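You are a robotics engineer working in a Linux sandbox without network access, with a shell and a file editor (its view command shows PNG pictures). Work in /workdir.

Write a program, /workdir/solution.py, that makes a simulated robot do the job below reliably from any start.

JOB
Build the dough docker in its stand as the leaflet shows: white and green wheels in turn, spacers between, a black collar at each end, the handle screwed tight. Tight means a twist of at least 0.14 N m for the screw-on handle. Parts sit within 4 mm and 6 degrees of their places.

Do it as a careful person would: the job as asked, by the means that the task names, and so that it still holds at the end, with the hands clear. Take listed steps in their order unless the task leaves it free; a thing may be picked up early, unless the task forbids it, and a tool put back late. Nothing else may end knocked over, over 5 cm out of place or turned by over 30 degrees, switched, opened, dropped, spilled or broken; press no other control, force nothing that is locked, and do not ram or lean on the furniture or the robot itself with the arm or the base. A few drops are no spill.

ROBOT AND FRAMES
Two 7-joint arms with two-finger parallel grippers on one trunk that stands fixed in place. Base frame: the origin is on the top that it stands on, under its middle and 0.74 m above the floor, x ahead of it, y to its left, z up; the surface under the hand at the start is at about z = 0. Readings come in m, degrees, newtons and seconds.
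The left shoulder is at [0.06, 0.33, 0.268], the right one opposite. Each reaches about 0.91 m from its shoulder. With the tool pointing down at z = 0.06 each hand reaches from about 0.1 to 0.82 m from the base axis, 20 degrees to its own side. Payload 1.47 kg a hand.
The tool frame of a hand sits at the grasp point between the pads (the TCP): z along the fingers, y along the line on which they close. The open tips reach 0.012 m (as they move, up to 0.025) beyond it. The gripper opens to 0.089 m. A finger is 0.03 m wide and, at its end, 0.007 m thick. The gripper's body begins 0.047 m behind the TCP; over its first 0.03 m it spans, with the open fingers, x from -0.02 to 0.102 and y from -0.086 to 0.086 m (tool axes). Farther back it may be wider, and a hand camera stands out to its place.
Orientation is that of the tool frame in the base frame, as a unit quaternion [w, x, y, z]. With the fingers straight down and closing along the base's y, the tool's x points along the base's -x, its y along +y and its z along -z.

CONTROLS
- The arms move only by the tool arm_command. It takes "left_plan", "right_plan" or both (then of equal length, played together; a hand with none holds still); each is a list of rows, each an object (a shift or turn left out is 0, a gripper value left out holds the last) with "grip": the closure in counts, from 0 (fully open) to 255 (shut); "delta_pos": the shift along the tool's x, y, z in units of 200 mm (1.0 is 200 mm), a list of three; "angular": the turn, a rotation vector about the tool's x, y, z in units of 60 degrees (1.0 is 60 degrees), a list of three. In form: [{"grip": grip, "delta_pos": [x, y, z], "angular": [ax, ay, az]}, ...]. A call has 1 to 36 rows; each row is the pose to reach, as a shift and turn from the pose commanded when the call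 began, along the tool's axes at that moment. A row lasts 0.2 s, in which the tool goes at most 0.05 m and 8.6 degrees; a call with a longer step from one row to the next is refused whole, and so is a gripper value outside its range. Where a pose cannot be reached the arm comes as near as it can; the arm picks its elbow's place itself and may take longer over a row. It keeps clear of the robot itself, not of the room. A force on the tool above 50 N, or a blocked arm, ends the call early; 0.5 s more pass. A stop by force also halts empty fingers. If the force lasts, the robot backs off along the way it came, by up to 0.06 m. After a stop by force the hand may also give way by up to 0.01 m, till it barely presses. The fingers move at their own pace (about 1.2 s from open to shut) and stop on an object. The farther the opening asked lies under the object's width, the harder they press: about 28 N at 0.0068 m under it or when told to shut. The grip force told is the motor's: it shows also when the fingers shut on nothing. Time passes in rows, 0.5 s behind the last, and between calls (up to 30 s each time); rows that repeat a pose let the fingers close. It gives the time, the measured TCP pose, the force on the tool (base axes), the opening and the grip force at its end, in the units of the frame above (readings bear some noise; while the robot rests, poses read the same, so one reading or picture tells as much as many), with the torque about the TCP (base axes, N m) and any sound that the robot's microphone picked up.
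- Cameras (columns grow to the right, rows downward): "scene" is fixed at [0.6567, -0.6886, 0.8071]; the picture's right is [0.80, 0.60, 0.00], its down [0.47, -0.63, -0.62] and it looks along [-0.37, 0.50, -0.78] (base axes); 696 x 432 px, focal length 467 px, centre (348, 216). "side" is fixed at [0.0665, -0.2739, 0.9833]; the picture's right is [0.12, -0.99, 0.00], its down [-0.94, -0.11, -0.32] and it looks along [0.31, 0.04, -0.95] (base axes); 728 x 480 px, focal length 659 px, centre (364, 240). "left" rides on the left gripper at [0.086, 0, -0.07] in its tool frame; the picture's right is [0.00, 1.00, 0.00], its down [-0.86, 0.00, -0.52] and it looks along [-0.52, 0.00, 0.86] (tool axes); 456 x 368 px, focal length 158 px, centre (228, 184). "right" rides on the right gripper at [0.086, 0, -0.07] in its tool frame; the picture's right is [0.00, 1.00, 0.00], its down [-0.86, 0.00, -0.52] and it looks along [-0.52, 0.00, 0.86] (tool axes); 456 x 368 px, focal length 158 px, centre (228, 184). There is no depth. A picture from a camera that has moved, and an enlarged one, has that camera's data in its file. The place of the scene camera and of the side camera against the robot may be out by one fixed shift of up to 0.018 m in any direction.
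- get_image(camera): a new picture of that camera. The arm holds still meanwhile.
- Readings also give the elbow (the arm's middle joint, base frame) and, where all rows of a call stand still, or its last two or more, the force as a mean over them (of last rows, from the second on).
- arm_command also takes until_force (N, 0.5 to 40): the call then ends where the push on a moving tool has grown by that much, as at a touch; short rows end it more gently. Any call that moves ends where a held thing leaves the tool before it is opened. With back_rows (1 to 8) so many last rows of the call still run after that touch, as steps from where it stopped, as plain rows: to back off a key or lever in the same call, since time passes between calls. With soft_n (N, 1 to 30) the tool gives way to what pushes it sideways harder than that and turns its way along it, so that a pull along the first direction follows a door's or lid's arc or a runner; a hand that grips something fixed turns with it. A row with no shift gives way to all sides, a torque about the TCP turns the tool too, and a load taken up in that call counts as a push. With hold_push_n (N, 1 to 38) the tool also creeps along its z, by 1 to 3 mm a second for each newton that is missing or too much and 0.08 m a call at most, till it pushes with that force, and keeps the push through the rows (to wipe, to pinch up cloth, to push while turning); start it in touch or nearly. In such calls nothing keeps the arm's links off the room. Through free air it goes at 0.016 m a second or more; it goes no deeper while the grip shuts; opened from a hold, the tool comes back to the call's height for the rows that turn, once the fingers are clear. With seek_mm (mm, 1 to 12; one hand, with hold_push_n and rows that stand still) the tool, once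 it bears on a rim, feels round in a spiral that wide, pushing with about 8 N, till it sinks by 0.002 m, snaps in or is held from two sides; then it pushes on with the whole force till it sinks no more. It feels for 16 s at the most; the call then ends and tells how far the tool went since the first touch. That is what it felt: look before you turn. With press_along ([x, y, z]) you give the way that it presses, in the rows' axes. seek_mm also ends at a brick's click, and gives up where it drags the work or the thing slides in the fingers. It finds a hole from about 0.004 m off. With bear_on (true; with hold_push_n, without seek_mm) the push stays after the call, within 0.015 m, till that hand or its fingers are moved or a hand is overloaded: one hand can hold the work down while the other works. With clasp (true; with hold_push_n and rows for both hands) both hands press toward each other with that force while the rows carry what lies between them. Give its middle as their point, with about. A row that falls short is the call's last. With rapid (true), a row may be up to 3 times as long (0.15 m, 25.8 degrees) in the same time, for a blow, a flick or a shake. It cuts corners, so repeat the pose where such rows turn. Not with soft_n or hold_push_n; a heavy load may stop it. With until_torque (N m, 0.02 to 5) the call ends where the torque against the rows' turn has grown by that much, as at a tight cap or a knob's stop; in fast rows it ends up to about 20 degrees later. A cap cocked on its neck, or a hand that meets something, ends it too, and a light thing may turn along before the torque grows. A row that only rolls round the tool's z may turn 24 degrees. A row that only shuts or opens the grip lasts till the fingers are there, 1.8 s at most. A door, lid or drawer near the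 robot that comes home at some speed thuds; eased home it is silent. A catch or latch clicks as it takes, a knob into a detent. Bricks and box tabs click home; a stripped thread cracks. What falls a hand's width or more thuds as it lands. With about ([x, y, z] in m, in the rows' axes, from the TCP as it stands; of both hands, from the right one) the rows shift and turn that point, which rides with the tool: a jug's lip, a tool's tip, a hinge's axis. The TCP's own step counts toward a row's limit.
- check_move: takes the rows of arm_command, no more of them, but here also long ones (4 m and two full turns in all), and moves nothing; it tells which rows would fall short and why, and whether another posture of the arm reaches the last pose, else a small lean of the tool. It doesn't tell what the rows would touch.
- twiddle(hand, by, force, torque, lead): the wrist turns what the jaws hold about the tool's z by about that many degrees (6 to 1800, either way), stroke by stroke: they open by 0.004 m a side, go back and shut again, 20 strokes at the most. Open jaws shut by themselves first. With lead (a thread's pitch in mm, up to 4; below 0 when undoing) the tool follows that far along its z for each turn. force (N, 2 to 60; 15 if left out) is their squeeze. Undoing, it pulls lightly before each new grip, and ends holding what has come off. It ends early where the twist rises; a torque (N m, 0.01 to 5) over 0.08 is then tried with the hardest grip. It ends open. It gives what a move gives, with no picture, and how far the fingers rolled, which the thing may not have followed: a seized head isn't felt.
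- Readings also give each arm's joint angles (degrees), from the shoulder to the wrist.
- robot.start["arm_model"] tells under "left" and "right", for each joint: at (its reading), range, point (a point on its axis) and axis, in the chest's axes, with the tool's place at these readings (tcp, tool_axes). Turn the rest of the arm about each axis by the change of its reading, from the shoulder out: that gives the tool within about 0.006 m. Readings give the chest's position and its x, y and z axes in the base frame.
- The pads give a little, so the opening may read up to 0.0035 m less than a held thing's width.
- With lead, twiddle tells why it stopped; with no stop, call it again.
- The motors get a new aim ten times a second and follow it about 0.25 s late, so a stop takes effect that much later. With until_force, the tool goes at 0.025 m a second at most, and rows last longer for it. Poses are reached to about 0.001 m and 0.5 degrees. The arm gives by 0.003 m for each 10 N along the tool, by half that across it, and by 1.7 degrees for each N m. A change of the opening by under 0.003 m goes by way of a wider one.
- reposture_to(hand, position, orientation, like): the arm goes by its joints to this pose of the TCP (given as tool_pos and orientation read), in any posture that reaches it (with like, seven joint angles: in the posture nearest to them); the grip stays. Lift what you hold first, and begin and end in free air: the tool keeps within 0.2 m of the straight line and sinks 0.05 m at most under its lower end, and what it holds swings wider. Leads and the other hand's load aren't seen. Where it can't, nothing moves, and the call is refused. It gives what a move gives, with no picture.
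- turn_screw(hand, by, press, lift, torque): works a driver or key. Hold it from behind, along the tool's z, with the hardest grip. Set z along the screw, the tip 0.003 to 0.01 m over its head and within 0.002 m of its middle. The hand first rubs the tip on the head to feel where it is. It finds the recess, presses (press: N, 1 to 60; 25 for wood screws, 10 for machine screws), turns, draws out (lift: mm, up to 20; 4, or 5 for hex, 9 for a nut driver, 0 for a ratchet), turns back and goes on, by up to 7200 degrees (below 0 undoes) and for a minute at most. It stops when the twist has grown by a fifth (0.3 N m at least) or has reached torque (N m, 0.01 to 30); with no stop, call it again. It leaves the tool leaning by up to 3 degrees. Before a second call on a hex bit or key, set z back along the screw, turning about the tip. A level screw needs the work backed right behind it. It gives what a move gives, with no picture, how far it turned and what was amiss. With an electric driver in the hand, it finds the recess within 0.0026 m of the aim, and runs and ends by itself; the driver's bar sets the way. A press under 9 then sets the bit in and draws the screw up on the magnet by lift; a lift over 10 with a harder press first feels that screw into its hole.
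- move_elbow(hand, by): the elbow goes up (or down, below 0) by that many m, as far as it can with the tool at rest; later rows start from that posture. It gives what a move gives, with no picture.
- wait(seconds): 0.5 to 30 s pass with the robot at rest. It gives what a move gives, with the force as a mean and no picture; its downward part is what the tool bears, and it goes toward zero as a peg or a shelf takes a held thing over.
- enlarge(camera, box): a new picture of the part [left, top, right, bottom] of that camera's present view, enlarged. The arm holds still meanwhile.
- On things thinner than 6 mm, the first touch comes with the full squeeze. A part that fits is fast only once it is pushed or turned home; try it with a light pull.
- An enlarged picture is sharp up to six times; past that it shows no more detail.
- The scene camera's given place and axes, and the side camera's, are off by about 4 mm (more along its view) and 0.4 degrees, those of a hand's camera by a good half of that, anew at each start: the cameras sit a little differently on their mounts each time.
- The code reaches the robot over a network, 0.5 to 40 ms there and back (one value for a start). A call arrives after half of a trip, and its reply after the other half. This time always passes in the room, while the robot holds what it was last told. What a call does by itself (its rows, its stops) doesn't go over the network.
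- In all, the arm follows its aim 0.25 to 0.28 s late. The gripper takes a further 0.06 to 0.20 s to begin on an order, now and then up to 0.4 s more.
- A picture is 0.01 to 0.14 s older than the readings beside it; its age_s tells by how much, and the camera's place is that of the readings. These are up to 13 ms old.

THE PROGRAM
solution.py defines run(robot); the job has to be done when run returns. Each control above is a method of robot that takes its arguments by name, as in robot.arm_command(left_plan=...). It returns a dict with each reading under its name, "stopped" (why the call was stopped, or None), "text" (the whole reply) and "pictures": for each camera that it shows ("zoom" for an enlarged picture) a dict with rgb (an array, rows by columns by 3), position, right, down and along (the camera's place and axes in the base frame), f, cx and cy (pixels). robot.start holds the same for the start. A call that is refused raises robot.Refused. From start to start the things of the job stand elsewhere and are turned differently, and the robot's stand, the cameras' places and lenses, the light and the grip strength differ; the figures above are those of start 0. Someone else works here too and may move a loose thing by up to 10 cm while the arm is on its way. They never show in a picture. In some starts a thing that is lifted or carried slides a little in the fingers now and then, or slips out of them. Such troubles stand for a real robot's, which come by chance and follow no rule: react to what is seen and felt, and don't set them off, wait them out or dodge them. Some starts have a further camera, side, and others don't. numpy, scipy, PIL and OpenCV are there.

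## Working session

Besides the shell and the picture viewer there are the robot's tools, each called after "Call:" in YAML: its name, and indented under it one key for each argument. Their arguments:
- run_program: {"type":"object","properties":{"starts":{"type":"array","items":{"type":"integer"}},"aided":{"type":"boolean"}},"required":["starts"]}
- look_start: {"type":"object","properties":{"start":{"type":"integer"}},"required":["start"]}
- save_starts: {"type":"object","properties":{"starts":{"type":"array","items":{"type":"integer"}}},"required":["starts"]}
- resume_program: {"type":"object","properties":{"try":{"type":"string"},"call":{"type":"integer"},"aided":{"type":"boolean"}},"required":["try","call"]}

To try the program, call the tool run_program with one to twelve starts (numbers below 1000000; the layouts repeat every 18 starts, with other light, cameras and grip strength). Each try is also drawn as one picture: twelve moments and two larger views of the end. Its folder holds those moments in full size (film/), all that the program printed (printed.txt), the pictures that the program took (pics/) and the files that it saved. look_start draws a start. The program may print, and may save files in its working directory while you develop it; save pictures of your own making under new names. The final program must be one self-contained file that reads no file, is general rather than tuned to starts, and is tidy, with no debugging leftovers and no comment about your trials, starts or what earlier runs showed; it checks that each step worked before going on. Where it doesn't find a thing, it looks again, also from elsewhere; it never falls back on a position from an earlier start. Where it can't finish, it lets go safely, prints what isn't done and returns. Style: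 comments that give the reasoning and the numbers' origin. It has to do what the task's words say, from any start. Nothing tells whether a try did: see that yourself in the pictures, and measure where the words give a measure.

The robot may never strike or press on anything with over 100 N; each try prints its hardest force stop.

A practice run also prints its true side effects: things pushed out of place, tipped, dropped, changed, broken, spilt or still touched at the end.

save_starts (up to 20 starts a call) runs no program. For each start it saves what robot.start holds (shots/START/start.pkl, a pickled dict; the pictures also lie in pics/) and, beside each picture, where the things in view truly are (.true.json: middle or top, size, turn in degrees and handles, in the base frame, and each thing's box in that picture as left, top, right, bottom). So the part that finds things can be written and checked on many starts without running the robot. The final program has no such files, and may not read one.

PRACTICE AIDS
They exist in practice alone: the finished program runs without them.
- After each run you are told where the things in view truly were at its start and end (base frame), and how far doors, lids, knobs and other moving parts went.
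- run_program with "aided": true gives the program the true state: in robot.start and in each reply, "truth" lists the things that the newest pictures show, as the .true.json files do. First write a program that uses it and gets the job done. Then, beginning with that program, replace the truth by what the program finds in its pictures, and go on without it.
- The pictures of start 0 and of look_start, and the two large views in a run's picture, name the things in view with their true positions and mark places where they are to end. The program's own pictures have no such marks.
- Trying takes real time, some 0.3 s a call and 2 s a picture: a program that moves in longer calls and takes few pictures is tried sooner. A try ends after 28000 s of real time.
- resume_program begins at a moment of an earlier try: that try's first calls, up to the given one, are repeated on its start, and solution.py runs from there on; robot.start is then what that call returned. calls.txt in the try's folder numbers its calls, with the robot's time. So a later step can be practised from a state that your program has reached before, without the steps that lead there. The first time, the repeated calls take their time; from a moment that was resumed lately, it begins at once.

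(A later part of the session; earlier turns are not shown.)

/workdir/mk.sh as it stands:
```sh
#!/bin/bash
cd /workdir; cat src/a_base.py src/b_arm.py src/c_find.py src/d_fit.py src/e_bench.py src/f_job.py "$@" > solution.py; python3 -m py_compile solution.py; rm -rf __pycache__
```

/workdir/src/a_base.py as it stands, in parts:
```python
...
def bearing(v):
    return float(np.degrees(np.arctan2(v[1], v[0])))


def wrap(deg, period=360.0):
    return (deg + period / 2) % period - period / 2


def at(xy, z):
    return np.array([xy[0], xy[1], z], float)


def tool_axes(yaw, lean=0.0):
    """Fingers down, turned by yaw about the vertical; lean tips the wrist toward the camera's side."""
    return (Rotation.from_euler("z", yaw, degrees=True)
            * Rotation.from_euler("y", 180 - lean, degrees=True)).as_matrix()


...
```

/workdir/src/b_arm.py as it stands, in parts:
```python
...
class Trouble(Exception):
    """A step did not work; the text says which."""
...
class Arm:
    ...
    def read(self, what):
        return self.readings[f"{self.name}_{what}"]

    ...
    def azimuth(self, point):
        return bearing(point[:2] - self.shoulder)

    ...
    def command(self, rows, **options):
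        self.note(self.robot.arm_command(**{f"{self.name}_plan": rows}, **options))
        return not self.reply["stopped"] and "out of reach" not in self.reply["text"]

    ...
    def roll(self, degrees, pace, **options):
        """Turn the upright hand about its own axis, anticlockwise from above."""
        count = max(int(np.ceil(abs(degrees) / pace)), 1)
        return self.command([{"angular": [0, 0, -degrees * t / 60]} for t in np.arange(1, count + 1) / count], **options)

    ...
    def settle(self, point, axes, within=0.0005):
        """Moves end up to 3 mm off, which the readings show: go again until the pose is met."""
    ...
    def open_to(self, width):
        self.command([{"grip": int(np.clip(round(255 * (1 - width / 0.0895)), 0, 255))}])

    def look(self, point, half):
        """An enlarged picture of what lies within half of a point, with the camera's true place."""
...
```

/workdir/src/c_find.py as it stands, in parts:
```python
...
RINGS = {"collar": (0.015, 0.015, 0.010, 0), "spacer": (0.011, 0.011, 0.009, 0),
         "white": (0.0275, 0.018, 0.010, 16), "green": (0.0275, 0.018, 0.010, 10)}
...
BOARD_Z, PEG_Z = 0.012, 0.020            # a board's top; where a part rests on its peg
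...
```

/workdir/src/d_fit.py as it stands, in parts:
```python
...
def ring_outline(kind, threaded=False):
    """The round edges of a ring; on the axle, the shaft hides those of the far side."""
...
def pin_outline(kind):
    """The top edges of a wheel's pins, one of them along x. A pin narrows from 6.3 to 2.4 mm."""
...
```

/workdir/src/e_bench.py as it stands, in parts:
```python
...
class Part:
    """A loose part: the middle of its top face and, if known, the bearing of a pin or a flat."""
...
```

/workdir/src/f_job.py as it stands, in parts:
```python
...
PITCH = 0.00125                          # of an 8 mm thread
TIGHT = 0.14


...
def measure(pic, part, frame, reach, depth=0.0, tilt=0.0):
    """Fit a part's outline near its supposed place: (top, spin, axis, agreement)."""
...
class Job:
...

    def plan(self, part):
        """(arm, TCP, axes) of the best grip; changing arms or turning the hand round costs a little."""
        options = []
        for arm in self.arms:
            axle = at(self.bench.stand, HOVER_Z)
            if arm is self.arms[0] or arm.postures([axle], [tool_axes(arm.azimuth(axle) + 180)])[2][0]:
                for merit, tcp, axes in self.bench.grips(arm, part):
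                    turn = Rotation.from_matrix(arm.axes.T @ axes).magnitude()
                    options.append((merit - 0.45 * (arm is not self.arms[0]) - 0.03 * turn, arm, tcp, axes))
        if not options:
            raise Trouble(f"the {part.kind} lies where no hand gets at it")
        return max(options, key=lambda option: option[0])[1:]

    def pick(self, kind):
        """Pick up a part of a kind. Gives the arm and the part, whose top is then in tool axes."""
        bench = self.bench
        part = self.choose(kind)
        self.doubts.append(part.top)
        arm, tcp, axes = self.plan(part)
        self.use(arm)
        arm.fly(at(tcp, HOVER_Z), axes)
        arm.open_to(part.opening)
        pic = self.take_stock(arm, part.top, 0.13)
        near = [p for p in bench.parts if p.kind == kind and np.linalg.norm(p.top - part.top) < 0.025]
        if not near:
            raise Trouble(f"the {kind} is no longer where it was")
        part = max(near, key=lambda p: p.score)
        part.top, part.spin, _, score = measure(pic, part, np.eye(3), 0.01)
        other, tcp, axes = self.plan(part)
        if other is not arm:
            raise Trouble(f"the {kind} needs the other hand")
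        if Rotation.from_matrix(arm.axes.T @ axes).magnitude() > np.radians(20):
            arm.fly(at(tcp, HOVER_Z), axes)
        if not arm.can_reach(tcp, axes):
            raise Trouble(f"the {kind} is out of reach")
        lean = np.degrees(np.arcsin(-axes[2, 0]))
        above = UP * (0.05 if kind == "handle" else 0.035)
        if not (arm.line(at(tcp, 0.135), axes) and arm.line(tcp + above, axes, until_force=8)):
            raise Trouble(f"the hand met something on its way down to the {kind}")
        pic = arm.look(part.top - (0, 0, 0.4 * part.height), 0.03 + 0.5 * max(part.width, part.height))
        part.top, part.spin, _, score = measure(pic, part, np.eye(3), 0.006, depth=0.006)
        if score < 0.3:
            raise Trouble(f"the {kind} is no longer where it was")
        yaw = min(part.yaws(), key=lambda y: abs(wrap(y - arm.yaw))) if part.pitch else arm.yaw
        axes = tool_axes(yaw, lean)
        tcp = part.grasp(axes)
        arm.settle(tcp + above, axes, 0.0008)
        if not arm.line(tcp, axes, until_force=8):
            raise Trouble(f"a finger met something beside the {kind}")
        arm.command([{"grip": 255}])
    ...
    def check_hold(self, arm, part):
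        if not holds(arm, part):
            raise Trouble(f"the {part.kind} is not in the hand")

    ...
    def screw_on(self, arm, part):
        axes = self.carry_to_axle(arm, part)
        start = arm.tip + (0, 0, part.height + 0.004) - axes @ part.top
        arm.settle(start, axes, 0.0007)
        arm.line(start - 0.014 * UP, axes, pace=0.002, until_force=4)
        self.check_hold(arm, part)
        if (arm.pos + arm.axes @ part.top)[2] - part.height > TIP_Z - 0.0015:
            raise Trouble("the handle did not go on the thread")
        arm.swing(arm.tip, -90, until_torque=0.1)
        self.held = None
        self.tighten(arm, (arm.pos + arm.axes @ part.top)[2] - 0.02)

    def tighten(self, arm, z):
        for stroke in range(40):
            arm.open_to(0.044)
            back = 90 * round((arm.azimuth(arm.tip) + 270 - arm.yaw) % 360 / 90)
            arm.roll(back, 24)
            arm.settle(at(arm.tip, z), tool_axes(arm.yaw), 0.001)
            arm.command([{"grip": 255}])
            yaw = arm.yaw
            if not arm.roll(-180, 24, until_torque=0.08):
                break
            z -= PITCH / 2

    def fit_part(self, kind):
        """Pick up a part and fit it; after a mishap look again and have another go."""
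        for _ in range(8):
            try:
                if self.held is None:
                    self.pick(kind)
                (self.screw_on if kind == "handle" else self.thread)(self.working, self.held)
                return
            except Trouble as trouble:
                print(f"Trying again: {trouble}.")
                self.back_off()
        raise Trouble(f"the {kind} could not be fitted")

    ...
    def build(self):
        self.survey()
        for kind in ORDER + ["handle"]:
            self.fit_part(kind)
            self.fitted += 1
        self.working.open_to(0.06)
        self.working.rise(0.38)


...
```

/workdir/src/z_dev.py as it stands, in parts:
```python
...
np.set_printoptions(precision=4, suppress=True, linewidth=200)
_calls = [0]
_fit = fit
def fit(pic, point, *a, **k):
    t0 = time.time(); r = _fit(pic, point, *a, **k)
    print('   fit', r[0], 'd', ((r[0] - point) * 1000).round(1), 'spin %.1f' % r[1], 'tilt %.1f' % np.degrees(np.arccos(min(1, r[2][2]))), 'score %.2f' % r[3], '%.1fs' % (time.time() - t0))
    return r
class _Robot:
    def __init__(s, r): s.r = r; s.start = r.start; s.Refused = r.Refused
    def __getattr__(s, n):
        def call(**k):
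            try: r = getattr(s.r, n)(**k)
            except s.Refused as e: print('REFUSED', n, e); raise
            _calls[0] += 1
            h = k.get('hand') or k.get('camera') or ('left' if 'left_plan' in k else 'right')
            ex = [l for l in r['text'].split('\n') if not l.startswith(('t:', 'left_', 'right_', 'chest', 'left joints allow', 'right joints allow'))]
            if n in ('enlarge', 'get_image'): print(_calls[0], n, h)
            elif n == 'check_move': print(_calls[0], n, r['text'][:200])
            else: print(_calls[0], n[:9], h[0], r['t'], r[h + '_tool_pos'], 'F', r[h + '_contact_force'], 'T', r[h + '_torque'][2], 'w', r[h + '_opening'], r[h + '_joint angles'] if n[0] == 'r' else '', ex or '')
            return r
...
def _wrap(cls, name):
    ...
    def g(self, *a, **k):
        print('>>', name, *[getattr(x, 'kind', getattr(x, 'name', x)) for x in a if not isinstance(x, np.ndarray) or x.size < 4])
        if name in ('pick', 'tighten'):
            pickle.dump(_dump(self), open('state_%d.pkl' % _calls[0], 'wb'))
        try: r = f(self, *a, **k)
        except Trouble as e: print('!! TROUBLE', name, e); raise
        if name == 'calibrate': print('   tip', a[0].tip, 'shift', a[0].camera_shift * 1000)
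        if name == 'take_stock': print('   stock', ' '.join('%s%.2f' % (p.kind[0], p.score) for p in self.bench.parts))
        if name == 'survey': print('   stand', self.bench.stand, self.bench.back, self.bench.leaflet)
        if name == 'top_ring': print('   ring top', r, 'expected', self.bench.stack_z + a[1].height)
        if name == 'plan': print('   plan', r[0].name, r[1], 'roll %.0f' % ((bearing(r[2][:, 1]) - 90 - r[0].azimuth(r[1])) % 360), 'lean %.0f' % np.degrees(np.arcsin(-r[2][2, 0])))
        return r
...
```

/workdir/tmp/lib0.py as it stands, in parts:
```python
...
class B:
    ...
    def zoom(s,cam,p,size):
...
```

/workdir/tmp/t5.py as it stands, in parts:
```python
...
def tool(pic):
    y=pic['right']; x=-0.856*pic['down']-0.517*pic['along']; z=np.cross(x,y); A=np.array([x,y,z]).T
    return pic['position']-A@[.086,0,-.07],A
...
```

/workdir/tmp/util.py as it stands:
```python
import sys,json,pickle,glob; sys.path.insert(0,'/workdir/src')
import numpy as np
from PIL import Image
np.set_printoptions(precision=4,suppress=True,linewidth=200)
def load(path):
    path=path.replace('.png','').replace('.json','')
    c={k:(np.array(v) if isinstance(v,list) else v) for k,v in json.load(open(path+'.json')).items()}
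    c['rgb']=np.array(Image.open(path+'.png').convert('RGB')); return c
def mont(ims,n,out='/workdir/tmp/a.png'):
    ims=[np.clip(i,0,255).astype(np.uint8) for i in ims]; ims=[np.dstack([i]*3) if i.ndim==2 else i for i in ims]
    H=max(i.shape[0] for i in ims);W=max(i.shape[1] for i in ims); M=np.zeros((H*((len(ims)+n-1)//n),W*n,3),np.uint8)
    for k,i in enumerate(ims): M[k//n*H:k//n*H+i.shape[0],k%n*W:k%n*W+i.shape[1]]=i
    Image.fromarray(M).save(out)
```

Call:
run_program:
  starts: [1,2,3]

```text
start 1: the program ran to its end; ended at 202 s after 138 calls; force stops 0; side effects: none; picture: runs/016_start1/film.png
truly, at the start (base frame, m): end collar middle [0.575, -0.439, 0.025], turned -18.0 degrees; fine pin wheel middle [0.279, -0.02, 0.025], turned -50.0 degrees; spacer middle [0.52, -0.421, 0.025], turned -4.0 degrees; coarse pin wheel middle [0.482, -0.241, 0.025], turned 3.0 degrees; spacer middle [0.465, -0.404, 0.025], turned 10.0 degrees; fine pin wheel middle [0.326, -0.093, 0.025], turned -22.0 degrees; spacer middle [0.409, -0.386, 0.025], turned 24.0 degrees; coarse pin wheel middle [0.538, -0.35, 0.025], turned 31.0 degrees; spacer middle [0.142, -0.104, 0.025], turned -1.0 degrees; fine pin wheel middle [0.206, -0.068, 0.025], turned 6.0 degrees; spacer middle [0.174, -0.153, 0.025], turned 13.0 degrees; coarse pin wheel middle [0.455, -0.324, 0.025], turned 59.0 degrees; spacer middle [0.206, -0.201, 0.025], turned 27.0 degrees; fine pin wheel middle [0.253, -0.141, 0.025], turned 34.0 degrees; end collar middle [0.111, -0.055, 0.025], turned 41.0 degrees; screw-on handle middle [0.564, -0.268, 0.058], turned -18.0 degrees
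truly, at the end (base frame, m): end collar middle [0.575, -0.439, 0.025], turned -18.0 degrees; fine pin wheel middle [0.279, -0.02, 0.025], turned -50.0 degrees; spacer middle [0.52, -0.421, 0.025], turned -4.0 degrees; coarse pin wheel middle [0.481, -0.241, 0.025], turned 3.0 degrees; spacer middle [0.465, -0.404, 0.025], turned 10.0 degrees; fine pin wheel middle [0.326, -0.093, 0.025], turned -22.0 degrees; spacer middle [0.409, -0.386, 0.025], turned 24.0 degrees; coarse pin wheel middle [0.538, -0.35, 0.025], turned 31.0 degrees; spacer middle [0.142, -0.104, 0.025], turned -1.0 degrees; fine pin wheel middle [0.206, -0.068, 0.025], turned 6.0 degrees; spacer middle [0.174, -0.153, 0.025], turned 13.0 degrees; coarse pin wheel middle [0.455, -0.324, 0.025], turned 59.0 degrees; spacer middle [0.206, -0.201, 0.025], turned 27.0 degrees; fine pin wheel middle [0.253, -0.141, 0.025], turned 34.0 degrees; end collar middle [0.111, -0.055, 0.025], turned 41.0 degrees; screw-on handle middle [0.34, -0.226, 0.264], turned -68.0 degrees
 r 180.3 [0.3399, -0.2255, 0.2825] F [0.2, -0.2, -0.6] T 0.02 w 0.029  
   PROFILE 27 42.5 [0.0, -0.03, 0.02] 0.029
120 arm_comma r 181.4 [0.3395, -0.2262, 0.2825] F [-0.7, -0.3, -0.1] T -0.2 w 0.0261  
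   PROFILE 28 39.0 [-0.03, 0.02, -0.2] 0.0261
121 arm_comma r 182.5 [0.3397, -0.2263, 0.2825] F [-0.5, 0.0, 3.4] T -0.03 w 0.0239  
   PROFILE 29 36.2 [-0.03, -0.01, -0.03] 0.0239
122 arm_comma r 183.6 [0.3396, -0.2262, 0.2825] F [-0.3, 0.2, 0.6] T -0.01 w 0.0239  
   PROFILE 30 33.4 [0.01, 0.02, -0.01] 0.0239
123 arm_comma r 184.7 [0.3397, -0.2262, 0.2825] F [-1.1, -0.3, 2.3] T 0.05 w 0.0239  
   PROFILE 31 30.5 [-0.01, 0.03, 0.05] 0.0239
124 arm_comma r 185.8 [0.3396, -0.2262, 0.2825] F [-0.7, -0.3, 3.3] T 0.23 w 0.0239  
   PROFILE 32 27.8 [-0.02, 0.03, 0.23] 0.0239
125 arm_comma r 186.9 [0.3395, -0.2262, 0.2825] F [0.5, -0.3, 0.2] T 0.26 w 0.0239  
   PROFILE 33 24.8 [0.01, 0.0, 0.26] 0.0239
126 arm_comma r 188.1 [0.3394, -0.2262, 0.2825] F [-1.2, -0.6, -0.1] T 0.22 w 0.0239  
   PROFILE 34 21.9 [0.01, -0.01, 0.22] 0.0239
127 arm_comma r 189.2 [0.3396, -0.226, 0.2825] F [0.2, -0.6, 3.2] T 0.63 w 0.0242  
   PROFILE 35 19.6 [-0.02, 0.01, 0.63] 0.0242
128 arm_comma r 190.3 [0.3399, -0.226, 0.2824] F [-0.4, 0.1, 0.0] T 0.69 w 0.025  
   PROFILE 36 16.6 [-0.1, -0.06, 0.69] 0.025
129 arm_comma r 191.4 [0.3401, -0.2259, 0.2823] F [-0.6, -1.0, 2.2] T 0.64 w 0.0263  
   PROFILE 37 13.4 [0.01, 0.01, 0.64] 0.0263
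130 arm_comma r 192.5 [0.3399, -0.226, 0.2822] F [-0.3, -0.5, 0.1] T 0.61 w 0.0269  
   PROFILE 38 10.3 [-0.02, 0.02, 0.61] 0.0269
131 arm_comma r 193.6 [0.3398, -0.226, 0.2822] F [-0.8, -0.3, 0.2] T 0.55 w 0.0276  
   PROFILE 39 7.5 [0.03, 0.02, 0.55] 0.0276
132 arm_comma r 194.8 [0.3396, -0.226, 0.2821] F [0.0, -0.8, 0.9] T 0.52 w 0.028  
   PROFILE 40 4.4 [-0.03, -0.02, 0.52] 0.028
133 arm_comma r 195.9 [0.3394, -0.226, 0.2821] F [-0.8, -0.3, 0.8] T 0.46 w 0.029  
   PROFILE 41 1.3 [0.03, -0.01, 0.46] 0.029
134 arm_comma r 197.0 [0.3393, -0.226, 0.2821] F [0.3, -0.3, 0.2] T 0.48 w 0.029  
   PROFILE 42 -1.9 [-0.02, -0.02, 0.48] 0.029
135 arm_comma r 198.1 [0.3395, -0.2261, 0.282] F [-0.1, -0.7, 0.1] T 0.42 w 0.0293  
   PROFILE 43 -5.2 [0.03, -0.04, 0.42] 0.0293
136 arm_comma r 199.2 [0.3395, -0.226, 0.282] F [0.0, -0.4, 0.6] T 0.38 w 0.0293  
   PROFILE 44 -7.9 [0.0, -0.03, 0.38] 0.0293
137 arm_comma r 200.5 [0.3395, -0.226, 0.282] F [0.5, 0.8, 0.0] T -0.01 w 0.0591  
138 arm_comma r 201.6 [0.3402, -0.227, 0.3805] F [0.4, 0.4, 0.0] T 0.01 w 0.0591

start 2: the program ran to its end; ended at 198 s after 137 calls; force stops 0; side effects: none; picture: runs/016_start2/film.png
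truly, at the start (base frame, m): end collar middle [0.108, 0.016, 0.025], turned -135.0 degrees; fine pin wheel middle [0.605, 0.247, 0.025], turned -114.0 degrees; spacer middle [0.15, 0.057, 0.025], turned -121.0 degrees; coarse pin wheel middle [0.327, 0.008, 0.025], turned -114.0 degrees; spacer middle [0.191, 0.098, 0.025], turned -107.0 degrees; fine pin wheel middle [0.559, 0.173, 0.025], turned -86.0 degrees; spacer middle [0.232, 0.139, 0.025], turned -93.0 degrees; coarse pin wheel middle [0.204, 0.008, 0.025], turned -86.0 degrees; spacer middle [0.47, 0.334, 0.025], turned -65.0 degrees; fine pin wheel middle [0.53, 0.293, 0.025], turned -58.0 degrees; spacer middle [0.44, 0.284, 0.025], turned -51.0 degrees; coarse pin wheel middle [0.266, 0.07, 0.025], turned -58.0 degrees; spacer middle [0.41, 0.235, 0.025], turned -37.0 degrees; fine pin wheel middle [0.485, 0.218, 0.025], turned -30.0 degrees; end collar middle [0.5, 0.384, 0.025], turned -23.0 degrees; screw-on handle middle [0.265, -0.054, 0.058], turned -135.0 degrees
truly, at the end (base frame, m): end collar middle [0.108, 0.016, 0.025], turned -135.0 degrees; fine pin wheel middle [0.605, 0.247, 0.025], turned -114.0 degrees; spacer middle [0.15, 0.057, 0.025], turned -121.0 degrees; coarse pin wheel middle [0.327, 0.008, 0.025], turned -114.0 degrees; spacer middle [0.191, 0.098, 0.025], turned -107.0 degrees; fine pin wheel middle [0.559, 0.173, 0.025], turned -86.0 degrees; spacer middle [0.232, 0.139, 0.025], turned -93.0 degrees; coarse pin wheel middle [0.204, 0.008, 0.025], turned -86.0 degrees; spacer middle [0.47, 0.334, 0.025], turned -65.0 degrees; fine pin wheel middle [0.53, 0.293, 0.025], turned -58.0 degrees; spacer middle [0.44, 0.284, 0.025], turned -51.0 degrees; coarse pin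 wheel middle [0.266, 0.069, 0.025], turned -58.0 degrees; spacer middle [0.41, 0.235, 0.025], turned -37.0 degrees; fine pin wheel middle [0.485, 0.218, 0.025], turned -30.0 degrees; end collar middle [0.5, 0.384, 0.025], turned -23.0 degrees; screw-on handle middle [0.339, 0.156, 0.264], turned -125.0 degrees
 arm_comma l 176.2 [0.3391, 0.1547, 0.2815] F [-0.2, 0.3, -0.4] T 0.05 w 0.0289  
   PROFILE 27 75.6 [0.03, 0.01, 0.05] 0.0289
119 arm_comma l 177.3 [0.3392, 0.1547, 0.2814] F [-0.4, -0.2, -0.4] T 0.02 w 0.0286  
   PROFILE 28 72.9 [-0.02, 0.01, 0.02] 0.0286
120 arm_comma l 178.5 [0.3393, 0.1551, 0.2814] F [0.2, 1.0, 0.8] T -0.17 w 0.0264  
   PROFILE 29 69.5 [-0.04, 0.0, -0.17] 0.0264
121 arm_comma l 179.6 [0.3388, 0.1547, 0.2814] F [-0.4, -0.3, 0.7] T -0.11 w 0.0243  
   PROFILE 30 66.4 [0.01, 0.01, -0.11] 0.0243
122 arm_comma l 180.7 [0.3389, 0.1547, 0.2814] F [-0.5, -0.2, 0.1] T 0.02 w 0.0235  
   PROFILE 31 63.9 [-0.01, -0.05, 0.02] 0.0235
123 arm_comma l 181.8 [0.339, 0.1547, 0.2814] F [0.5, -0.4, 0.2] T -0.03 w 0.0235  
   PROFILE 32 60.8 [0.0, -0.02, -0.03] 0.0235
124 arm_comma l 183.0 [0.3391, 0.155, 0.2814] F [-0.2, -0.4, 0.0] T 0.2 w 0.0235  
   PROFILE 33 58.0 [-0.02, 0.02, 0.2] 0.0235
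125 arm_comma l 184.1 [0.339, 0.1549, 0.2814] F [-1.4, -0.7, 1.2] T 0.22 w 0.0235  
   PROFILE 34 55.2 [0.0, 0.01, 0.22] 0.0235
126 arm_comma l 185.2 [0.339, 0.155, 0.2814] F [-0.1, 0.4, 0.7] T 0.56 w 0.0243  
   PROFILE 35 52.8 [0.02, -0.01, 0.56] 0.0243
127 arm_comma l 186.4 [0.3391, 0.1553, 0.2814] F [0.2, -0.9, 0.6] T 0.75 w 0.0252  
   PROFILE 36 50.1 [0.01, -0.01, 0.75] 0.0252
128 arm_comma l 187.5 [0.3391, 0.1553, 0.2813] F [-1.2, -0.6, 0.4] T 0.68 w 0.026  
   PROFILE 37 47.0 [0.01, 0.02, 0.68] 0.026
129 arm_comma l 188.6 [0.3388, 0.1553, 0.2813] F [1.9, 0.7, -0.1] T 0.61 w 0.0269  
   PROFILE 38 43.7 [0.02, -0.06, 0.61] 0.0269
130 arm_comma l 189.8 [0.3388, 0.1553, 0.2813] F [-0.2, 0.2, -0.1] T 0.56 w 0.0273  
   PROFILE 39 40.9 [0.0, 0.04, 0.56] 0.0273
131 arm_comma l 190.9 [0.3394, 0.1553, 0.2812] F [-1.1, -0.3, 0.3] T 0.58 w 0.0281  
   PROFILE 40 37.8 [-0.03, -0.03, 0.58] 0.0281
132 arm_comma l 192.0 [0.3394, 0.1553, 0.2812] F [0.0, -0.1, 0.0] T 0.5 w 0.0283  
   PROFILE 41 34.4 [-0.04, 0.01, 0.5] 0.0283
133 arm_comma l 193.1 [0.3391, 0.1552, 0.2812] F [1.3, 0.8, -0.2] T 0.51 w 0.0289  
   PROFILE 42 31.7 [0.05, -0.05, 0.51] 0.0289
134 arm_comma l 194.2 [0.3389, 0.155, 0.2811] F [-1.4, 0.5, 1.5] T 0.4 w 0.0293  
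   PROFILE 43 28.4 [0.01, 0.02, 0.4] 0.0293
135 arm_comma l 195.4 [0.3389, 0.1551, 0.2811] F [-0.9, -0.6, 0.5] T 0.39 w 0.0297  
   PROFILE 44 25.5 [0.01, 0.04, 0.39] 0.0297
136 arm_comma l 196.5 [0.3389, 0.1551, 0.2811] F [-0.2, 0.4, 0.3] T -0.02 w 0.0592  
137 arm_comma l 197.7 [0.3373, 0.1552, 0.3795] F [-0.3, -0.3, 0.3] T 0.03 w 0.0592

start 3: the program ran to its end; ended at 197 s after 134 calls; force stops 0; side effects: none; picture: runs/016_start3/film.png
truly, at the start (base frame, m): end collar middle [0.087, 0.047, 0.025], turned -132.0 degrees; fine pin wheel middle [0.563, 0.241, 0.025], turned -152.0 degrees; spacer middle [0.126, 0.09, 0.025], turned -118.0 degrees; coarse pin wheel middle [0.306, 0.049, 0.025], turned -111.0 degrees; spacer middle [0.166, 0.133, 0.025], turned -104.0 degrees; fine pin wheel middle [0.482, 0.209, 0.025], turned -124.0 degrees; spacer middle [0.205, 0.175, 0.025], turned -90.0 degrees; coarse pin wheel middle [0.183, 0.044, 0.025], turned -83.0 degrees; spacer middle [0.508, 0.391, 0.025], turned -103.0 degrees; fine pin wheel middle [0.531, 0.322, 0.025], turned -96.0 degrees; spacer middle [0.454, 0.37, 0.025], turned -89.0 degrees; coarse pin wheel middle [0.242, 0.108, 0.025], turned -55.0 degrees; spacer middle [0.4, 0.349, 0.025], turned -75.0 degrees; fine pin wheel middle [0.45, 0.29, 0.025], turned -68.0 degrees; end collar middle [0.562, 0.412, 0.025], turned -61.0 degrees; screw-on handle middle [0.247, -0.015, 0.058], turned -132.0 degrees
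truly, at the end (base frame, m): end collar middle [0.087, 0.047, 0.025], turned -133.0 degrees; fine pin wheel middle [0.563, 0.241, 0.025], turned -152.0 degrees; spacer middle [0.126, 0.09, 0.025], turned -119.0 degrees; coarse pin wheel middle [0.306, 0.048, 0.025], turned -112.0 degrees; spacer middle [0.165, 0.132, 0.025], turned -105.0 degrees; fine pin wheel middle [0.482, 0.209, 0.025], turned -124.0 degrees; spacer middle [0.205, 0.175, 0.025], turned -91.0 degrees; coarse pin wheel middle [0.183, 0.043, 0.025], turned -84.0 degrees; spacer middle [0.508, 0.391, 0.025], turned -103.0 degrees; fine pin wheel middle [0.531, 0.322, 0.025], turned -96.0 degrees; spacer middle [0.454, 0.37, 0.025], turned -89.0 degrees; coarse pin wheel middle [0.241, 0.107, 0.025], turned -56.0 degrees; spacer middle [0.4, 0.349, 0.025], turned -75.0 degrees; fine pin wheel middle [0.45, 0.29, 0.025], turned -68.0 degrees; end collar middle [0.562, 0.412, 0.025], turned -61.0 degrees; screw-on handle middle [0.339, 0.156, 0.264], turned -125.0 degrees
 [0.3388, 0.1555, 0.2823] F [0.2, -0.1, 0.7] T 0.08 w 0.0287  
   PROFILE 27 74.7 [-0.01, -0.02, 0.08] 0.0287
116 arm_comma l 175.8 [0.3385, 0.1562, 0.2823] F [-0.2, -0.7, 0.4] T 0.02 w 0.028  
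   PROFILE 28 71.6 [-0.02, -0.08, 0.02] 0.028
117 arm_comma l 177.0 [0.3386, 0.1561, 0.2823] F [1.0, -0.4, -0.1] T 0.03 w 0.0277  
   PROFILE 29 68.7 [0.0, -0.05, 0.03] 0.0277
118 arm_comma l 178.2 [0.3391, 0.1563, 0.2822] F [-0.1, -1.4, -0.4] T -0.23 w 0.0251  
   PROFILE 30 65.3 [-0.07, -0.02, -0.23] 0.0251
119 arm_comma l 179.3 [0.3392, 0.1562, 0.2822] F [-0.1, -1.0, 0.0] T -0.17 w 0.0244  
   PROFILE 31 62.5 [0.03, -0.08, -0.17] 0.0244
120 arm_comma l 180.5 [0.3391, 0.1562, 0.2822] F [0.2, 0.5, 0.1] T 0.01 w 0.0244  
   PROFILE 32 59.8 [-0.01, 0.04, 0.01] 0.0244
121 arm_comma l 181.6 [0.3391, 0.1561, 0.2822] F [0.3, -0.5, -0.3] T 0.0 w 0.0239  
   PROFILE 33 56.8 [0.01, -0.01, 0.0] 0.0239
122 arm_comma l 182.8 [0.3392, 0.1558, 0.2823] F [0.1, -0.2, 0.3] T 0.24 w 0.0239  
   PROFILE 34 54.1 [-0.01, -0.02, 0.24] 0.0239
123 arm_comma l 183.9 [0.3392, 0.1563, 0.2822] F [0.8, -0.6, -0.2] T 0.59 w 0.0245  
   PROFILE 35 52.0 [-0.04, -0.02, 0.59] 0.0245
124 arm_comma l 185.1 [0.3392, 0.156, 0.2822] F [0.4, -1.8, 0.4] T 0.55 w 0.0258  
   PROFILE 36 48.4 [-0.04, -0.07, 0.55] 0.0258
125 arm_comma l 186.2 [0.3396, 0.1565, 0.2822] F [-0.2, -2.1, -0.7] T 0.53 w 0.0263  
   PROFILE 37 45.5 [-0.07, -0.01, 0.53] 0.0263
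126 arm_comma l 187.4 [0.3394, 0.1567, 0.2822] F [2.8, -0.7, 0.5] T 0.54 w 0.0267  
   PROFILE 38 42.5 [-0.07, -0.12, 0.54] 0.0267
127 arm_comma l 188.6 [0.3397, 0.1565, 0.2821] F [1.0, -0.9, -0.1] T 0.49 w 0.0275  
   PROFILE 39 39.6 [0.0, -0.01, 0.49] 0.0275
128 arm_comma l 189.7 [0.3394, 0.1563, 0.2821] F [3.3, -0.1, 0.5] T 0.51 w 0.0285  
   PROFILE 40 36.5 [0.0, -0.07, 0.51] 0.0285
129 arm_comma l 190.9 [0.3398, 0.156, 0.282] F [0.9, -0.5, 0.6] T 0.43 w 0.0289  
   PROFILE 41 33.5 [-0.03, -0.03, 0.43] 0.0289
130 arm_comma l 192.0 [0.339, 0.1562, 0.282] F [1.9, -1.5, -0.4] T 0.46 w 0.0292  
   PROFILE 42 30.7 [-0.03, -0.07, 0.46] 0.0292
131 arm_comma l 193.2 [0.3386, 0.1563, 0.282] F [1.3, -2.3, -0.5] T 0.39 w 0.0297  
   PROFILE 43 27.5 [-0.08, -0.08, 0.39] 0.0297
132 arm_comma l 194.3 [0.3387, 0.1559, 0.2819] F [0.4, -2.3, 0.1] T 0.27 w 0.0297  
   PROFILE 44 24.0 [-0.03, 0.0, 0.27] 0.0297
133 arm_comma l 195.7 [0.3387, 0.1559, 0.2819] F [0.4, -0.6, 1.1] T 0.01 w 0.0596  
134 arm_comma l 196.8 [0.3382, 0.1574, 0.3822] F [0.5, -0.7, 0.1] T -0.01 w 0.0596
```

```bash
cd /workdir; ls -lt --time-style=full-iso runs | head -5; for d in runs/016*; do echo $d; grep -E "PROFILE|stopped|heard|TROUBLE" $d/printed.txt | cut -c1-130; done
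```

```text
total 100
drwxr-xr-x 4 agent agent 4096 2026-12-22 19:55:37.116970252 +0000 016_start1
drwxr-xr-x 4 agent agent 4096 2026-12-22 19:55:23.912970845 +0000 016_start2
drwxr-xr-x 4 agent agent 4096 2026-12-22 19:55:23.280970873 +0000 016_start3
drwxr-xr-x 4 agent agent 4096 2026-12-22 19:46:51.276993867 +0000 015_start0
runs/016_start1
39 arm_comma r 50.5 [0.3403, -0.2255, 0.2949] F [-0.3, -0.5, -0.9] T -0.01 w 0.0241  ["stopped in row 7 (right hand): the force on
91 arm_comma r 147.5 [0.3397, -0.2259, 0.2819] F [-0.2, -0.1, 0.1] T -0.23 w 0.0242  ['stopped in row 8 (right hand): the torque g
   PROFILE 0 -236.7 [0.04, -0.02, 0.0] 0.0242
   PROFILE 1 -239.5 [0.01, 0.04, -0.01] 0.0242
   PROFILE 2 -242.3 [0.02, 0.03, 0.23] 0.0242
   PROFILE 3 -245.1 [-0.01, -0.02, 0.22] 0.0242
   PROFILE 4 -248.4 [-0.03, -0.07, 0.26] 0.0242
   PROFILE 5 -250.5 [-0.02, -0.02, 0.67] 0.0242
   PROFILE 6 -253.3 [0.01, 0.05, 0.69] 0.0251
   PROFILE 7 -256.6 [-0.03, 0.02, 0.66] 0.0262
   PROFILE 8 -259.7 [0.04, 0.02, 0.6] 0.027
   PROFILE 9 -262.6 [0.02, 0.01, 0.52] 0.0277
   PROFILE 10 -265.8 [-0.02, 0.02, 0.52] 0.0283
   PROFILE 11 -268.5 [0.0, -0.03, 0.45] 0.0288
   PROFILE 12 88.2 [0.01, 0.01, 0.5] 0.0291
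   PROFILE 13 85.1 [0.01, -0.01, 0.42] 0.0292
   PROFILE 14 81.9 [-0.02, 0.01, 0.35] 0.0292
   PROFILE 15 79.0 [-0.01, 0.01, 0.31] 0.03
   PROFILE 16 75.6 [-0.03, -0.02, 0.26] 0.03
   PROFILE 17 72.8 [0.02, -0.02, 0.2] 0.03
   PROFILE 18 69.5 [0.01, -0.05, 0.23] 0.0294
   PROFILE 19 66.7 [0.0, -0.02, 0.25] 0.0294
   PROFILE 20 63.8 [0.01, 0.0, 0.36] 0.0294
   PROFILE 21 61.0 [0.02, 0.0, 0.31] 0.03
   PROFILE 22 57.8 [0.02, -0.04, 0.29] 0.03
   PROFILE 23 54.8 [0.02, 0.0, 0.22] 0.03
   PROFILE 24 51.7 [-0.01, 0.03, 0.16] 0.0295
   PROFILE 25 48.4 [0.0, -0.03, 0.1] 0.0295
   PROFILE 26 45.5 [-0.01, 0.03, 0.05] 0.0293
   PROFILE 27 42.5 [0.0, -0.03, 0.02] 0.029
   PROFILE 28 39.0 [-0.03, 0.02, -0.2] 0.0261
   PROFILE 29 36.2 [-0.03, -0.01, -0.03] 0.0239
   PROFILE 30 33.4 [0.01, 0.02, -0.01] 0.0239
   PROFILE 31 30.5 [-0.01, 0.03, 0.05] 0.0239
   PROFILE 32 27.8 [-0.02, 0.03, 0.23] 0.0239
   PROFILE 33 24.8 [0.01, 0.0, 0.26] 0.0239
   PROFILE 34 21.9 [0.01, -0.01, 0.22] 0.0239
   PROFILE 35 19.6 [-0.02, 0.01, 0.63] 0.0242
   PROFILE 36 16.6 [-0.1, -0.06, 0.69] 0.025
   PROFILE 37 13.4 [0.01, 0.01, 0.64] 0.0263
   PROFILE 38 10.3 [-0.02, 0.02, 0.61] 0.0269
   PROFILE 39 7.5 [0.03, 0.02, 0.55] 0.0276
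   PROFILE 40 4.4 [-0.03, -0.02, 0.52] 0.028
   PROFILE 41 1.3 [0.03, -0.01, 0.46] 0.029
   PROFILE 42 -1.9 [-0.02, -0.02, 0.48] 0.029
   PROFILE 43 -5.2 [0.03, -0.04, 0.42] 0.0293
   PROFILE 44 -7.9 [0.0, -0.03, 0.38] 0.0293
runs/016_start2
38 arm_comma l 49.8 [0.3422, 0.1536, 0.289] F [0.2, 0.8, 0.2] T 0.01 w 0.024  ["stopped in row 8 (left hand): the force on the too
90 arm_comma l 143.1 [0.3394, 0.1554, 0.2811] F [0.7, 0.5, -0.4] T -0.19 w 0.0238  ['stopped in row 5 (left hand): the torque grew
   PROFILE 0 -203.1 [-0.04, -0.01, -0.03] 0.0238
   PROFILE 1 -206.2 [0.05, -0.09, 0.06] 0.0238
   PROFILE 2 -209.0 [0.02, 0.0, 0.22] 0.0238
   PROFILE 3 -211.9 [0.02, 0.03, 0.21] 0.0238
   PROFILE 4 -215.0 [-0.01, -0.01, 0.23] 0.0238
   PROFILE 5 -217.2 [0.05, -0.04, 0.58] 0.0244
   PROFILE 6 -220.0 [0.11, 0.1, 0.69] 0.0251
   PROFILE 7 -223.3 [0.0, -0.01, 0.67] 0.026
   PROFILE 8 -226.1 [0.02, 0.0, 0.61] 0.0266
   PROFILE 9 -229.4 [0.01, 0.04, 0.57] 0.0276
   PROFILE 10 -232.2 [-0.02, 0.0, 0.61] 0.0279
   PROFILE 11 -235.4 [0.13, -0.12, 0.46] 0.0283
   PROFILE 12 -238.6 [-0.03, 0.0, 0.41] 0.0286
   PROFILE 13 -241.5 [0.02, -0.01, 0.45] 0.0292
   PROFILE 14 -244.7 [0.01, -0.01, 0.41] 0.0296
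   PROFILE 15 -247.7 [0.01, 0.02, 0.36] 0.0296
   PROFILE 16 -250.5 [0.1, -0.07, 0.29] 0.0299
   PROFILE 17 -253.7 [-0.04, -0.01, 0.21] 0.0299
   PROFILE 18 -256.8 [0.05, -0.06, 0.23] 0.0299
   PROFILE 19 -259.9 [0.02, -0.04, 0.24] 0.0297
   PROFILE 20 -262.8 [0.03, -0.03, 0.34] 0.0297
   PROFILE 21 -265.8 [0.02, 0.0, 0.33] 0.0299
   PROFILE 22 -268.9 [0.04, 0.04, 0.32] 0.0299
   PROFILE 23 88.2 [-0.03, -0.02, 0.24] 0.0299
   PROFILE 24 85.1 [0.02, 0.02, 0.19] 0.0297
   PROFILE 25 81.9 [-0.01, -0.02, 0.16] 0.0297
   PROFILE 26 79.1 [0.01, 0.02, 0.06] 0.0291
   PROFILE 27 75.6 [0.03, 0.01, 0.05] 0.0289
   PROFILE 28 72.9 [-0.02, 0.01, 0.02] 0.0286
   PROFILE 29 69.5 [-0.04, 0.0, -0.17] 0.0264
   PROFILE 30 66.4 [0.01, 0.01, -0.11] 0.0243
   PROFILE 31 63.9 [-0.01, -0.05, 0.02] 0.0235
   PROFILE 32 60.8 [0.0, -0.02, -0.03] 0.0235
   PROFILE 33 58.0 [-0.02, 0.02, 0.2] 0.0235
   PROFILE 34 55.2 [0.0, 0.01, 0.22] 0.0235
   PROFILE 35 52.8 [0.02, -0.01, 0.56] 0.0243
   PROFILE 36 50.1 [0.01, -0.01, 0.75] 0.0252
   PROFILE 37 47.0 [0.01, 0.02, 0.68] 0.026
   PROFILE 38 43.7 [0.02, -0.06, 0.61] 0.0269
   PROFILE 39 40.9 [0.0, 0.04, 0.56] 0.0273
   PROFILE 40 37.8 [-0.03, -0.03, 0.58] 0.0281
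   PROFILE 41 34.4 [-0.04, 0.01, 0.5] 0.0283
   PROFILE 42 31.7 [0.05, -0.05, 0.51] 0.0289
   PROFILE 43 28.4 [0.01, 0.02, 0.4] 0.0293
   PROFILE 44 25.5 [0.01, 0.04, 0.39] 0.0297
runs/016_start3
35 arm_comma l 47.5 [0.3392, 0.1554, 0.2896] F [-1.0, 1.1, 0.5] T -0.01 w 0.0243  ["stopped in row 8 (left hand): the force on the
87 arm_comma l 140.8 [0.3388, 0.1559, 0.2822] F [-1.2, 1.1, 0.6] T -0.02 w 0.0241  ['stopped in row 5 (left hand): the torque grew
   PROFILE 0 -204.2 [0.09, -0.02, 0.02] 0.0241
   PROFILE 1 -207.2 [-0.07, -0.03, 0.02] 0.0241
   PROFILE 2 -210.1 [-0.02, -0.02, 0.25] 0.0241
   PROFILE 3 -213.0 [-0.08, 0.01, 0.26] 0.0241
   PROFILE 4 -216.0 [0.01, 0.01, 0.23] 0.0241
   PROFILE 5 -218.1 [-0.02, 0.03, 0.59] 0.0245
   PROFILE 6 -221.3 [-0.02, -0.02, 0.57] 0.0257
   PROFILE 7 -224.0 [0.03, 0.07, 0.57] 0.026
   PROFILE 8 -227.2 [-0.03, 0.0, 0.5] 0.0267
   PROFILE 9 -230.6 [-0.01, 0.0, 0.51] 0.0277
   PROFILE 10 -233.6 [0.01, -0.01, 0.48] 0.0284
   PROFILE 11 -236.5 [0.0, -0.05, 0.44] 0.0286
   PROFILE 12 -239.8 [0.0, -0.02, 0.43] 0.0294
   PROFILE 13 -242.7 [0.02, -0.01, 0.37] 0.0299
   PROFILE 14 -245.6 [-0.01, 0.0, 0.41] 0.0299
   PROFILE 15 -248.7 [0.04, 0.01, 0.3] 0.0299
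   PROFILE 16 -251.6 [-0.01, 0.04, 0.28] 0.0299
   PROFILE 17 -255.0 [-0.04, -0.01, 0.27] 0.0299
   PROFILE 18 -257.9 [0.05, -0.03, 0.23] 0.0296
   PROFILE 19 -260.8 [-0.01, 0.02, 0.26] 0.0296
   PROFILE 20 -263.8 [-0.02, -0.01, 0.3] 0.0296
   PROFILE 21 -266.7 [-0.02, -0.01, 0.3] 0.0299
   PROFILE 22 -269.9 [0.01, 0.01, 0.29] 0.0299
   PROFILE 23 87.2 [-0.01, -0.05, 0.24] 0.0299
   PROFILE 24 84.0 [0.02, 0.0, 0.2] 0.0297
   PROFILE 25 81.0 [0.02, -0.03, 0.17] 0.0297
   PROFILE 26 77.8 [0.01, -0.06, 0.1] 0.0292
   PROFILE 27 74.7 [-0.01, -0.02, 0.08] 0.0287
   PROFILE 28 71.6 [-0.02, -0.08, 0.02] 0.028
   PROFILE 29 68.7 [0.0, -0.05, 0.03] 0.0277
   PROFILE 30 65.3 [-0.07, -0.02, -0.23] 0.0251
   PROFILE 31 62.5 [0.03, -0.08, -0.17] 0.0244
   PROFILE 32 59.8 [-0.01, 0.04, 0.01] 0.0244
   PROFILE 33 56.8 [0.01, -0.01, 0.0] 0.0239
   PROFILE 34 54.1 [-0.01, -0.02, 0.24] 0.0239
   PROFILE 35 52.0 [-0.04, -0.02, 0.59] 0.0245
   PROFILE 36 48.4 [-0.04, -0.07, 0.55] 0.0258
   PROFILE 37 45.5 [-0.07, -0.01, 0.53] 0.0263
   PROFILE 38 42.5 [-0.07, -0.12, 0.54] 0.0267
   PROFILE 39 39.6 [0.0, -0.01, 0.49] 0.0275
   PROFILE 40 36.5 [0.0, -0.07, 0.51] 0.0285
   PROFILE 41 33.5 [-0.03, -0.03, 0.43] 0.0289
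   PROFILE 42 30.7 [-0.03, -0.07, 0.46] 0.0292
   PROFILE 43 27.5 [-0.08, -0.08, 0.39] 0.0297
   PROFILE 44 24.0 [-0.03, 0.0, 0.27] 0.0297
```

```bash
cd /workdir/tmp; cat > t20.py <<'EOF'
from t5 import *
import re
L=open('../runs/015_start0/printed.txt').read().split('\n')
n=0; ims=[]; files=sorted(glob.glob('../runs/015_start0/pics/*zoom.png'))
k=-1; z=0.08
for i,l in enumerate(L):
    if re.match(r'\d+ enlarge',l):
        k+=1
        if L[i-1].startswith('>> top_ring'):
            kind=L[i-1].split()[-1]; z+=RINGS[kind][2]
            p=load(files[k]); T,A=tool(p); p['position']=p['position']+A@np.array([-3.45,-2.25,3.67])/1000
            prev=L[i-2].split()
            if RINGS[kind][3]:
                r=fit(p,np.array([.3395,-.2255,z]),ring_outline(kind,True),pin_outline(kind),0,.002,0,180/RINGS[kind][3])
                print(kind,z,'spin err',round(wrap(r[1]+47,360/RINGS[kind][3]),1),round(r[3],2),'tool yaw err',round(wrap(bearing(A[:,1])+47+180/RINGS[kind][3],360/RINGS[kind][3]),1))
            ims.append(cv2.resize(p['rgb'],(300,240)))
mont(ims,5)
EOF
python3 t20.py
```

```text
white 0.09999999999999999 spin err -2.4 0.41 tool yaw err -0.7
green 0.11899999999999998 spin err -12.0 0.49 tool yaw err -0.4
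white 0.13799999999999998 spin err -7.1 0.4 tool yaw err -0.1
green 0.157 spin err -9.0 0.43 tool yaw err -0.1
white 0.17600000000000002 spin err 5.6 0.36 tool yaw err 0.1
green 0.19500000000000003 spin err -6.0 0.4 tool yaw err -0.7
white 0.21400000000000005 spin err 2.4 0.31 tool yaw err 0.0
```

View /workdir/tmp/a.png

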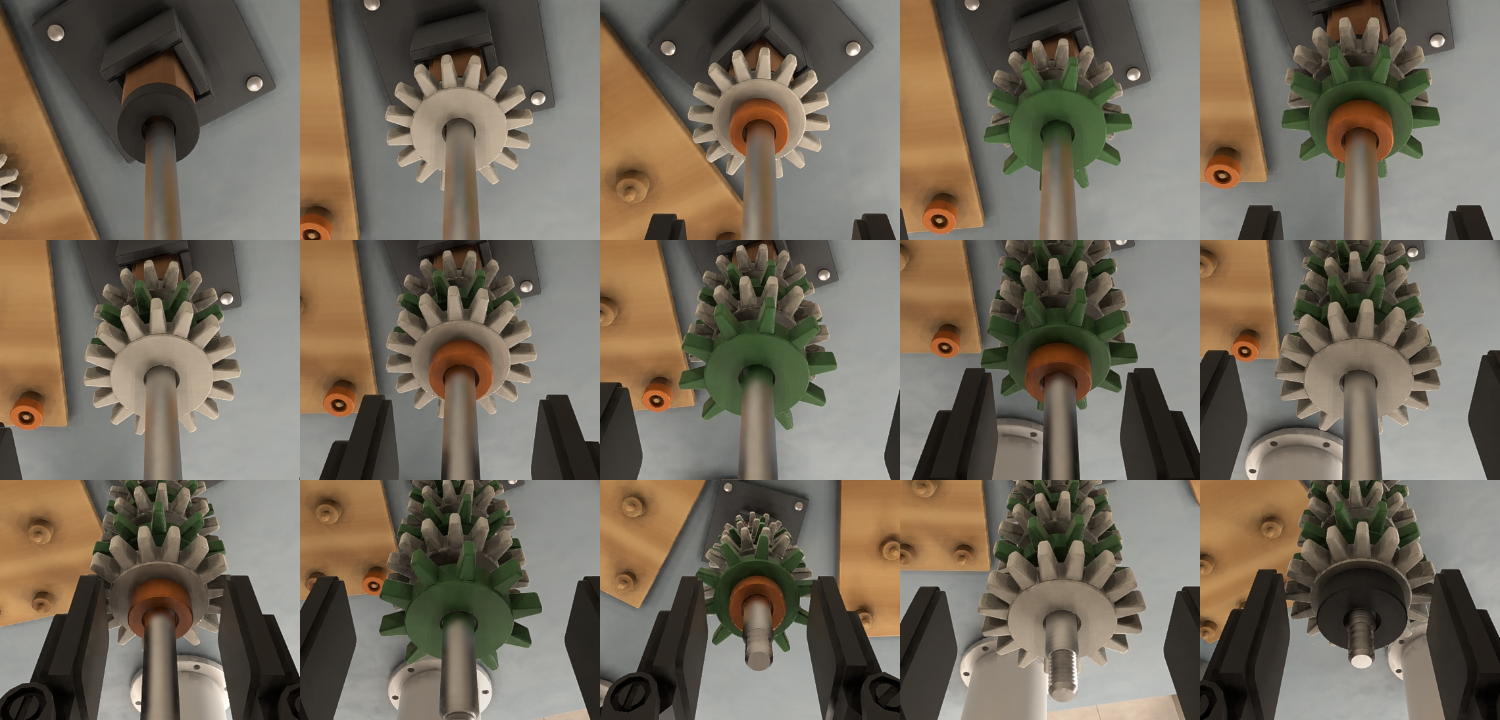

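```bash
cd /workdir; python3 - <<'EOF'
p='src/f_job.py'; s=open(p).read()
a=s.index("    def tighten("); b=s.index("    def fit_part(")
s=s[:a]+'''    def tighten(self, arm, part):
        """Run the handle down in half turns till it stiffens, then ease it on to its seat."""
        z = (arm.pos + arm.axes @ part.top)[2] - 0.02
        for _ in range(24):
            arm.open_to(0.044)
            arm.roll(90 * round((arm.azimuth(arm.tip) + 270 - arm.yaw) % 360 / 90), 24)
            arm.settle(at(arm.tip, z), tool_axes(arm.yaw), 0.001)
            arm.command([{"grip": 255}])
            self.check_hold(arm, part)
            z -= PITCH / 2
            if not arm.roll(-180, 24, until_torque=0.08):
                for _ in range(16):
                    arm.command([{"angular": [0, 0, 2 / 60]}] * 2)
                    if arm.read("torque")[2] > SEATED:
                        arm.open_to(0.06)
                        return
        raise Trouble("the handle does not get tight")

'''+s[b:]
s=s.replace("        self.tighten(arm, (arm.pos + arm.axes @ part.top)[2] - 0.02)\n","        self.tighten(arm, part)\n")
s=s.replace("TIGHT = 0.14\n","SEATED = 0.33\n")
s=s.replace("        self.working.open_to(0.06)\n","")
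s=s.replace('''    def plan(self, part):
        """(arm, TCP, axes) of the best grip; changing arms or turning the hand round costs a little."""
        options = []
        for arm in self.arms:
''','''    def plan(self, part, arms):
        """(arm, TCP, axes) of the best grip; changing arms or turning the hand round costs a little."""
        options = []
        for arm in arms:
''').replace("merit - 0.45 * (arm is not self.arms[0]) - 0.03 * turn","merit - 0.8 * (arm is not self.arms[0]) - 0.06 * turn")
s=s.replace("arm, tcp, axes = self.plan(part)\n        self.use","arm, tcp, axes = self.plan(part, self.arms)\n        self.use")
s=s.replace('''        other, tcp, axes = self.plan(part)
        if other is not arm:
            raise Trouble(f"the {kind} needs the other hand")
''','''        _, tcp, axes = self.plan(part, [arm])
''')
s=s.replace('''        pic = arm.look(part.top - (0, 0, 0.4 * part.height), 0.03 + 0.5 * max(part.width, part.height))
        part.top, part.spin, _, score = measure(pic, part, np.eye(3), 0.006, depth=0.006)
''','''        view = (part.top - pic["position"]) / (part.top - pic["position"])[2]
        pic = arm.look(part.top - (0, 0, 0.4 * part.height), 0.03 + 0.5 * max(part.width, part.height))
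        rests = [Part(kind, part.top + view * (z - PEG_Z), spin=part.spin) for z in (PEG_Z, BOARD_Z, 0)]
        part.top, part.spin, _, score = max((measure(pic, rest, np.eye(3), 0.005, depth=0.006) for rest in rests),
                                            key=lambda found: found[3])
''')
open(p,'w').write(s)
p='src/z_dev.py'; s=open(p).read()
s=s.replace("_calls = [0]\n","""_calls = [0]
import builtins
_log = open('log.txt', 'w')
def print(*a):
    builtins.print(*a, file=_log, flush=True)
    if str(a[0]).startswith(('Trying', 'Not done', 'Done', 'ring height')): builtins.print(_calls[0], *a)
""")
s=s.replace("if not isinstance(x, np.ndarray) or x.size < 4]","if not isinstance(x, list) and (not isinstance(x, np.ndarray) or x.size < 4)]")
s=s.replace("if n in ('enlarge', 'get_image'): print(_calls[0], n, h)","if n in ('enlarge', 'get_image'): _pics[0] += 1; print(_calls[0], n, h, 'pic#%d' % _pics[0])").replace("_calls = [0]\n","_calls = [0]; _pics = [0]\n")
open(p,'w').write(s)
EOF
./mk.sh src/z_dev.py
```

```text
(no output)
```

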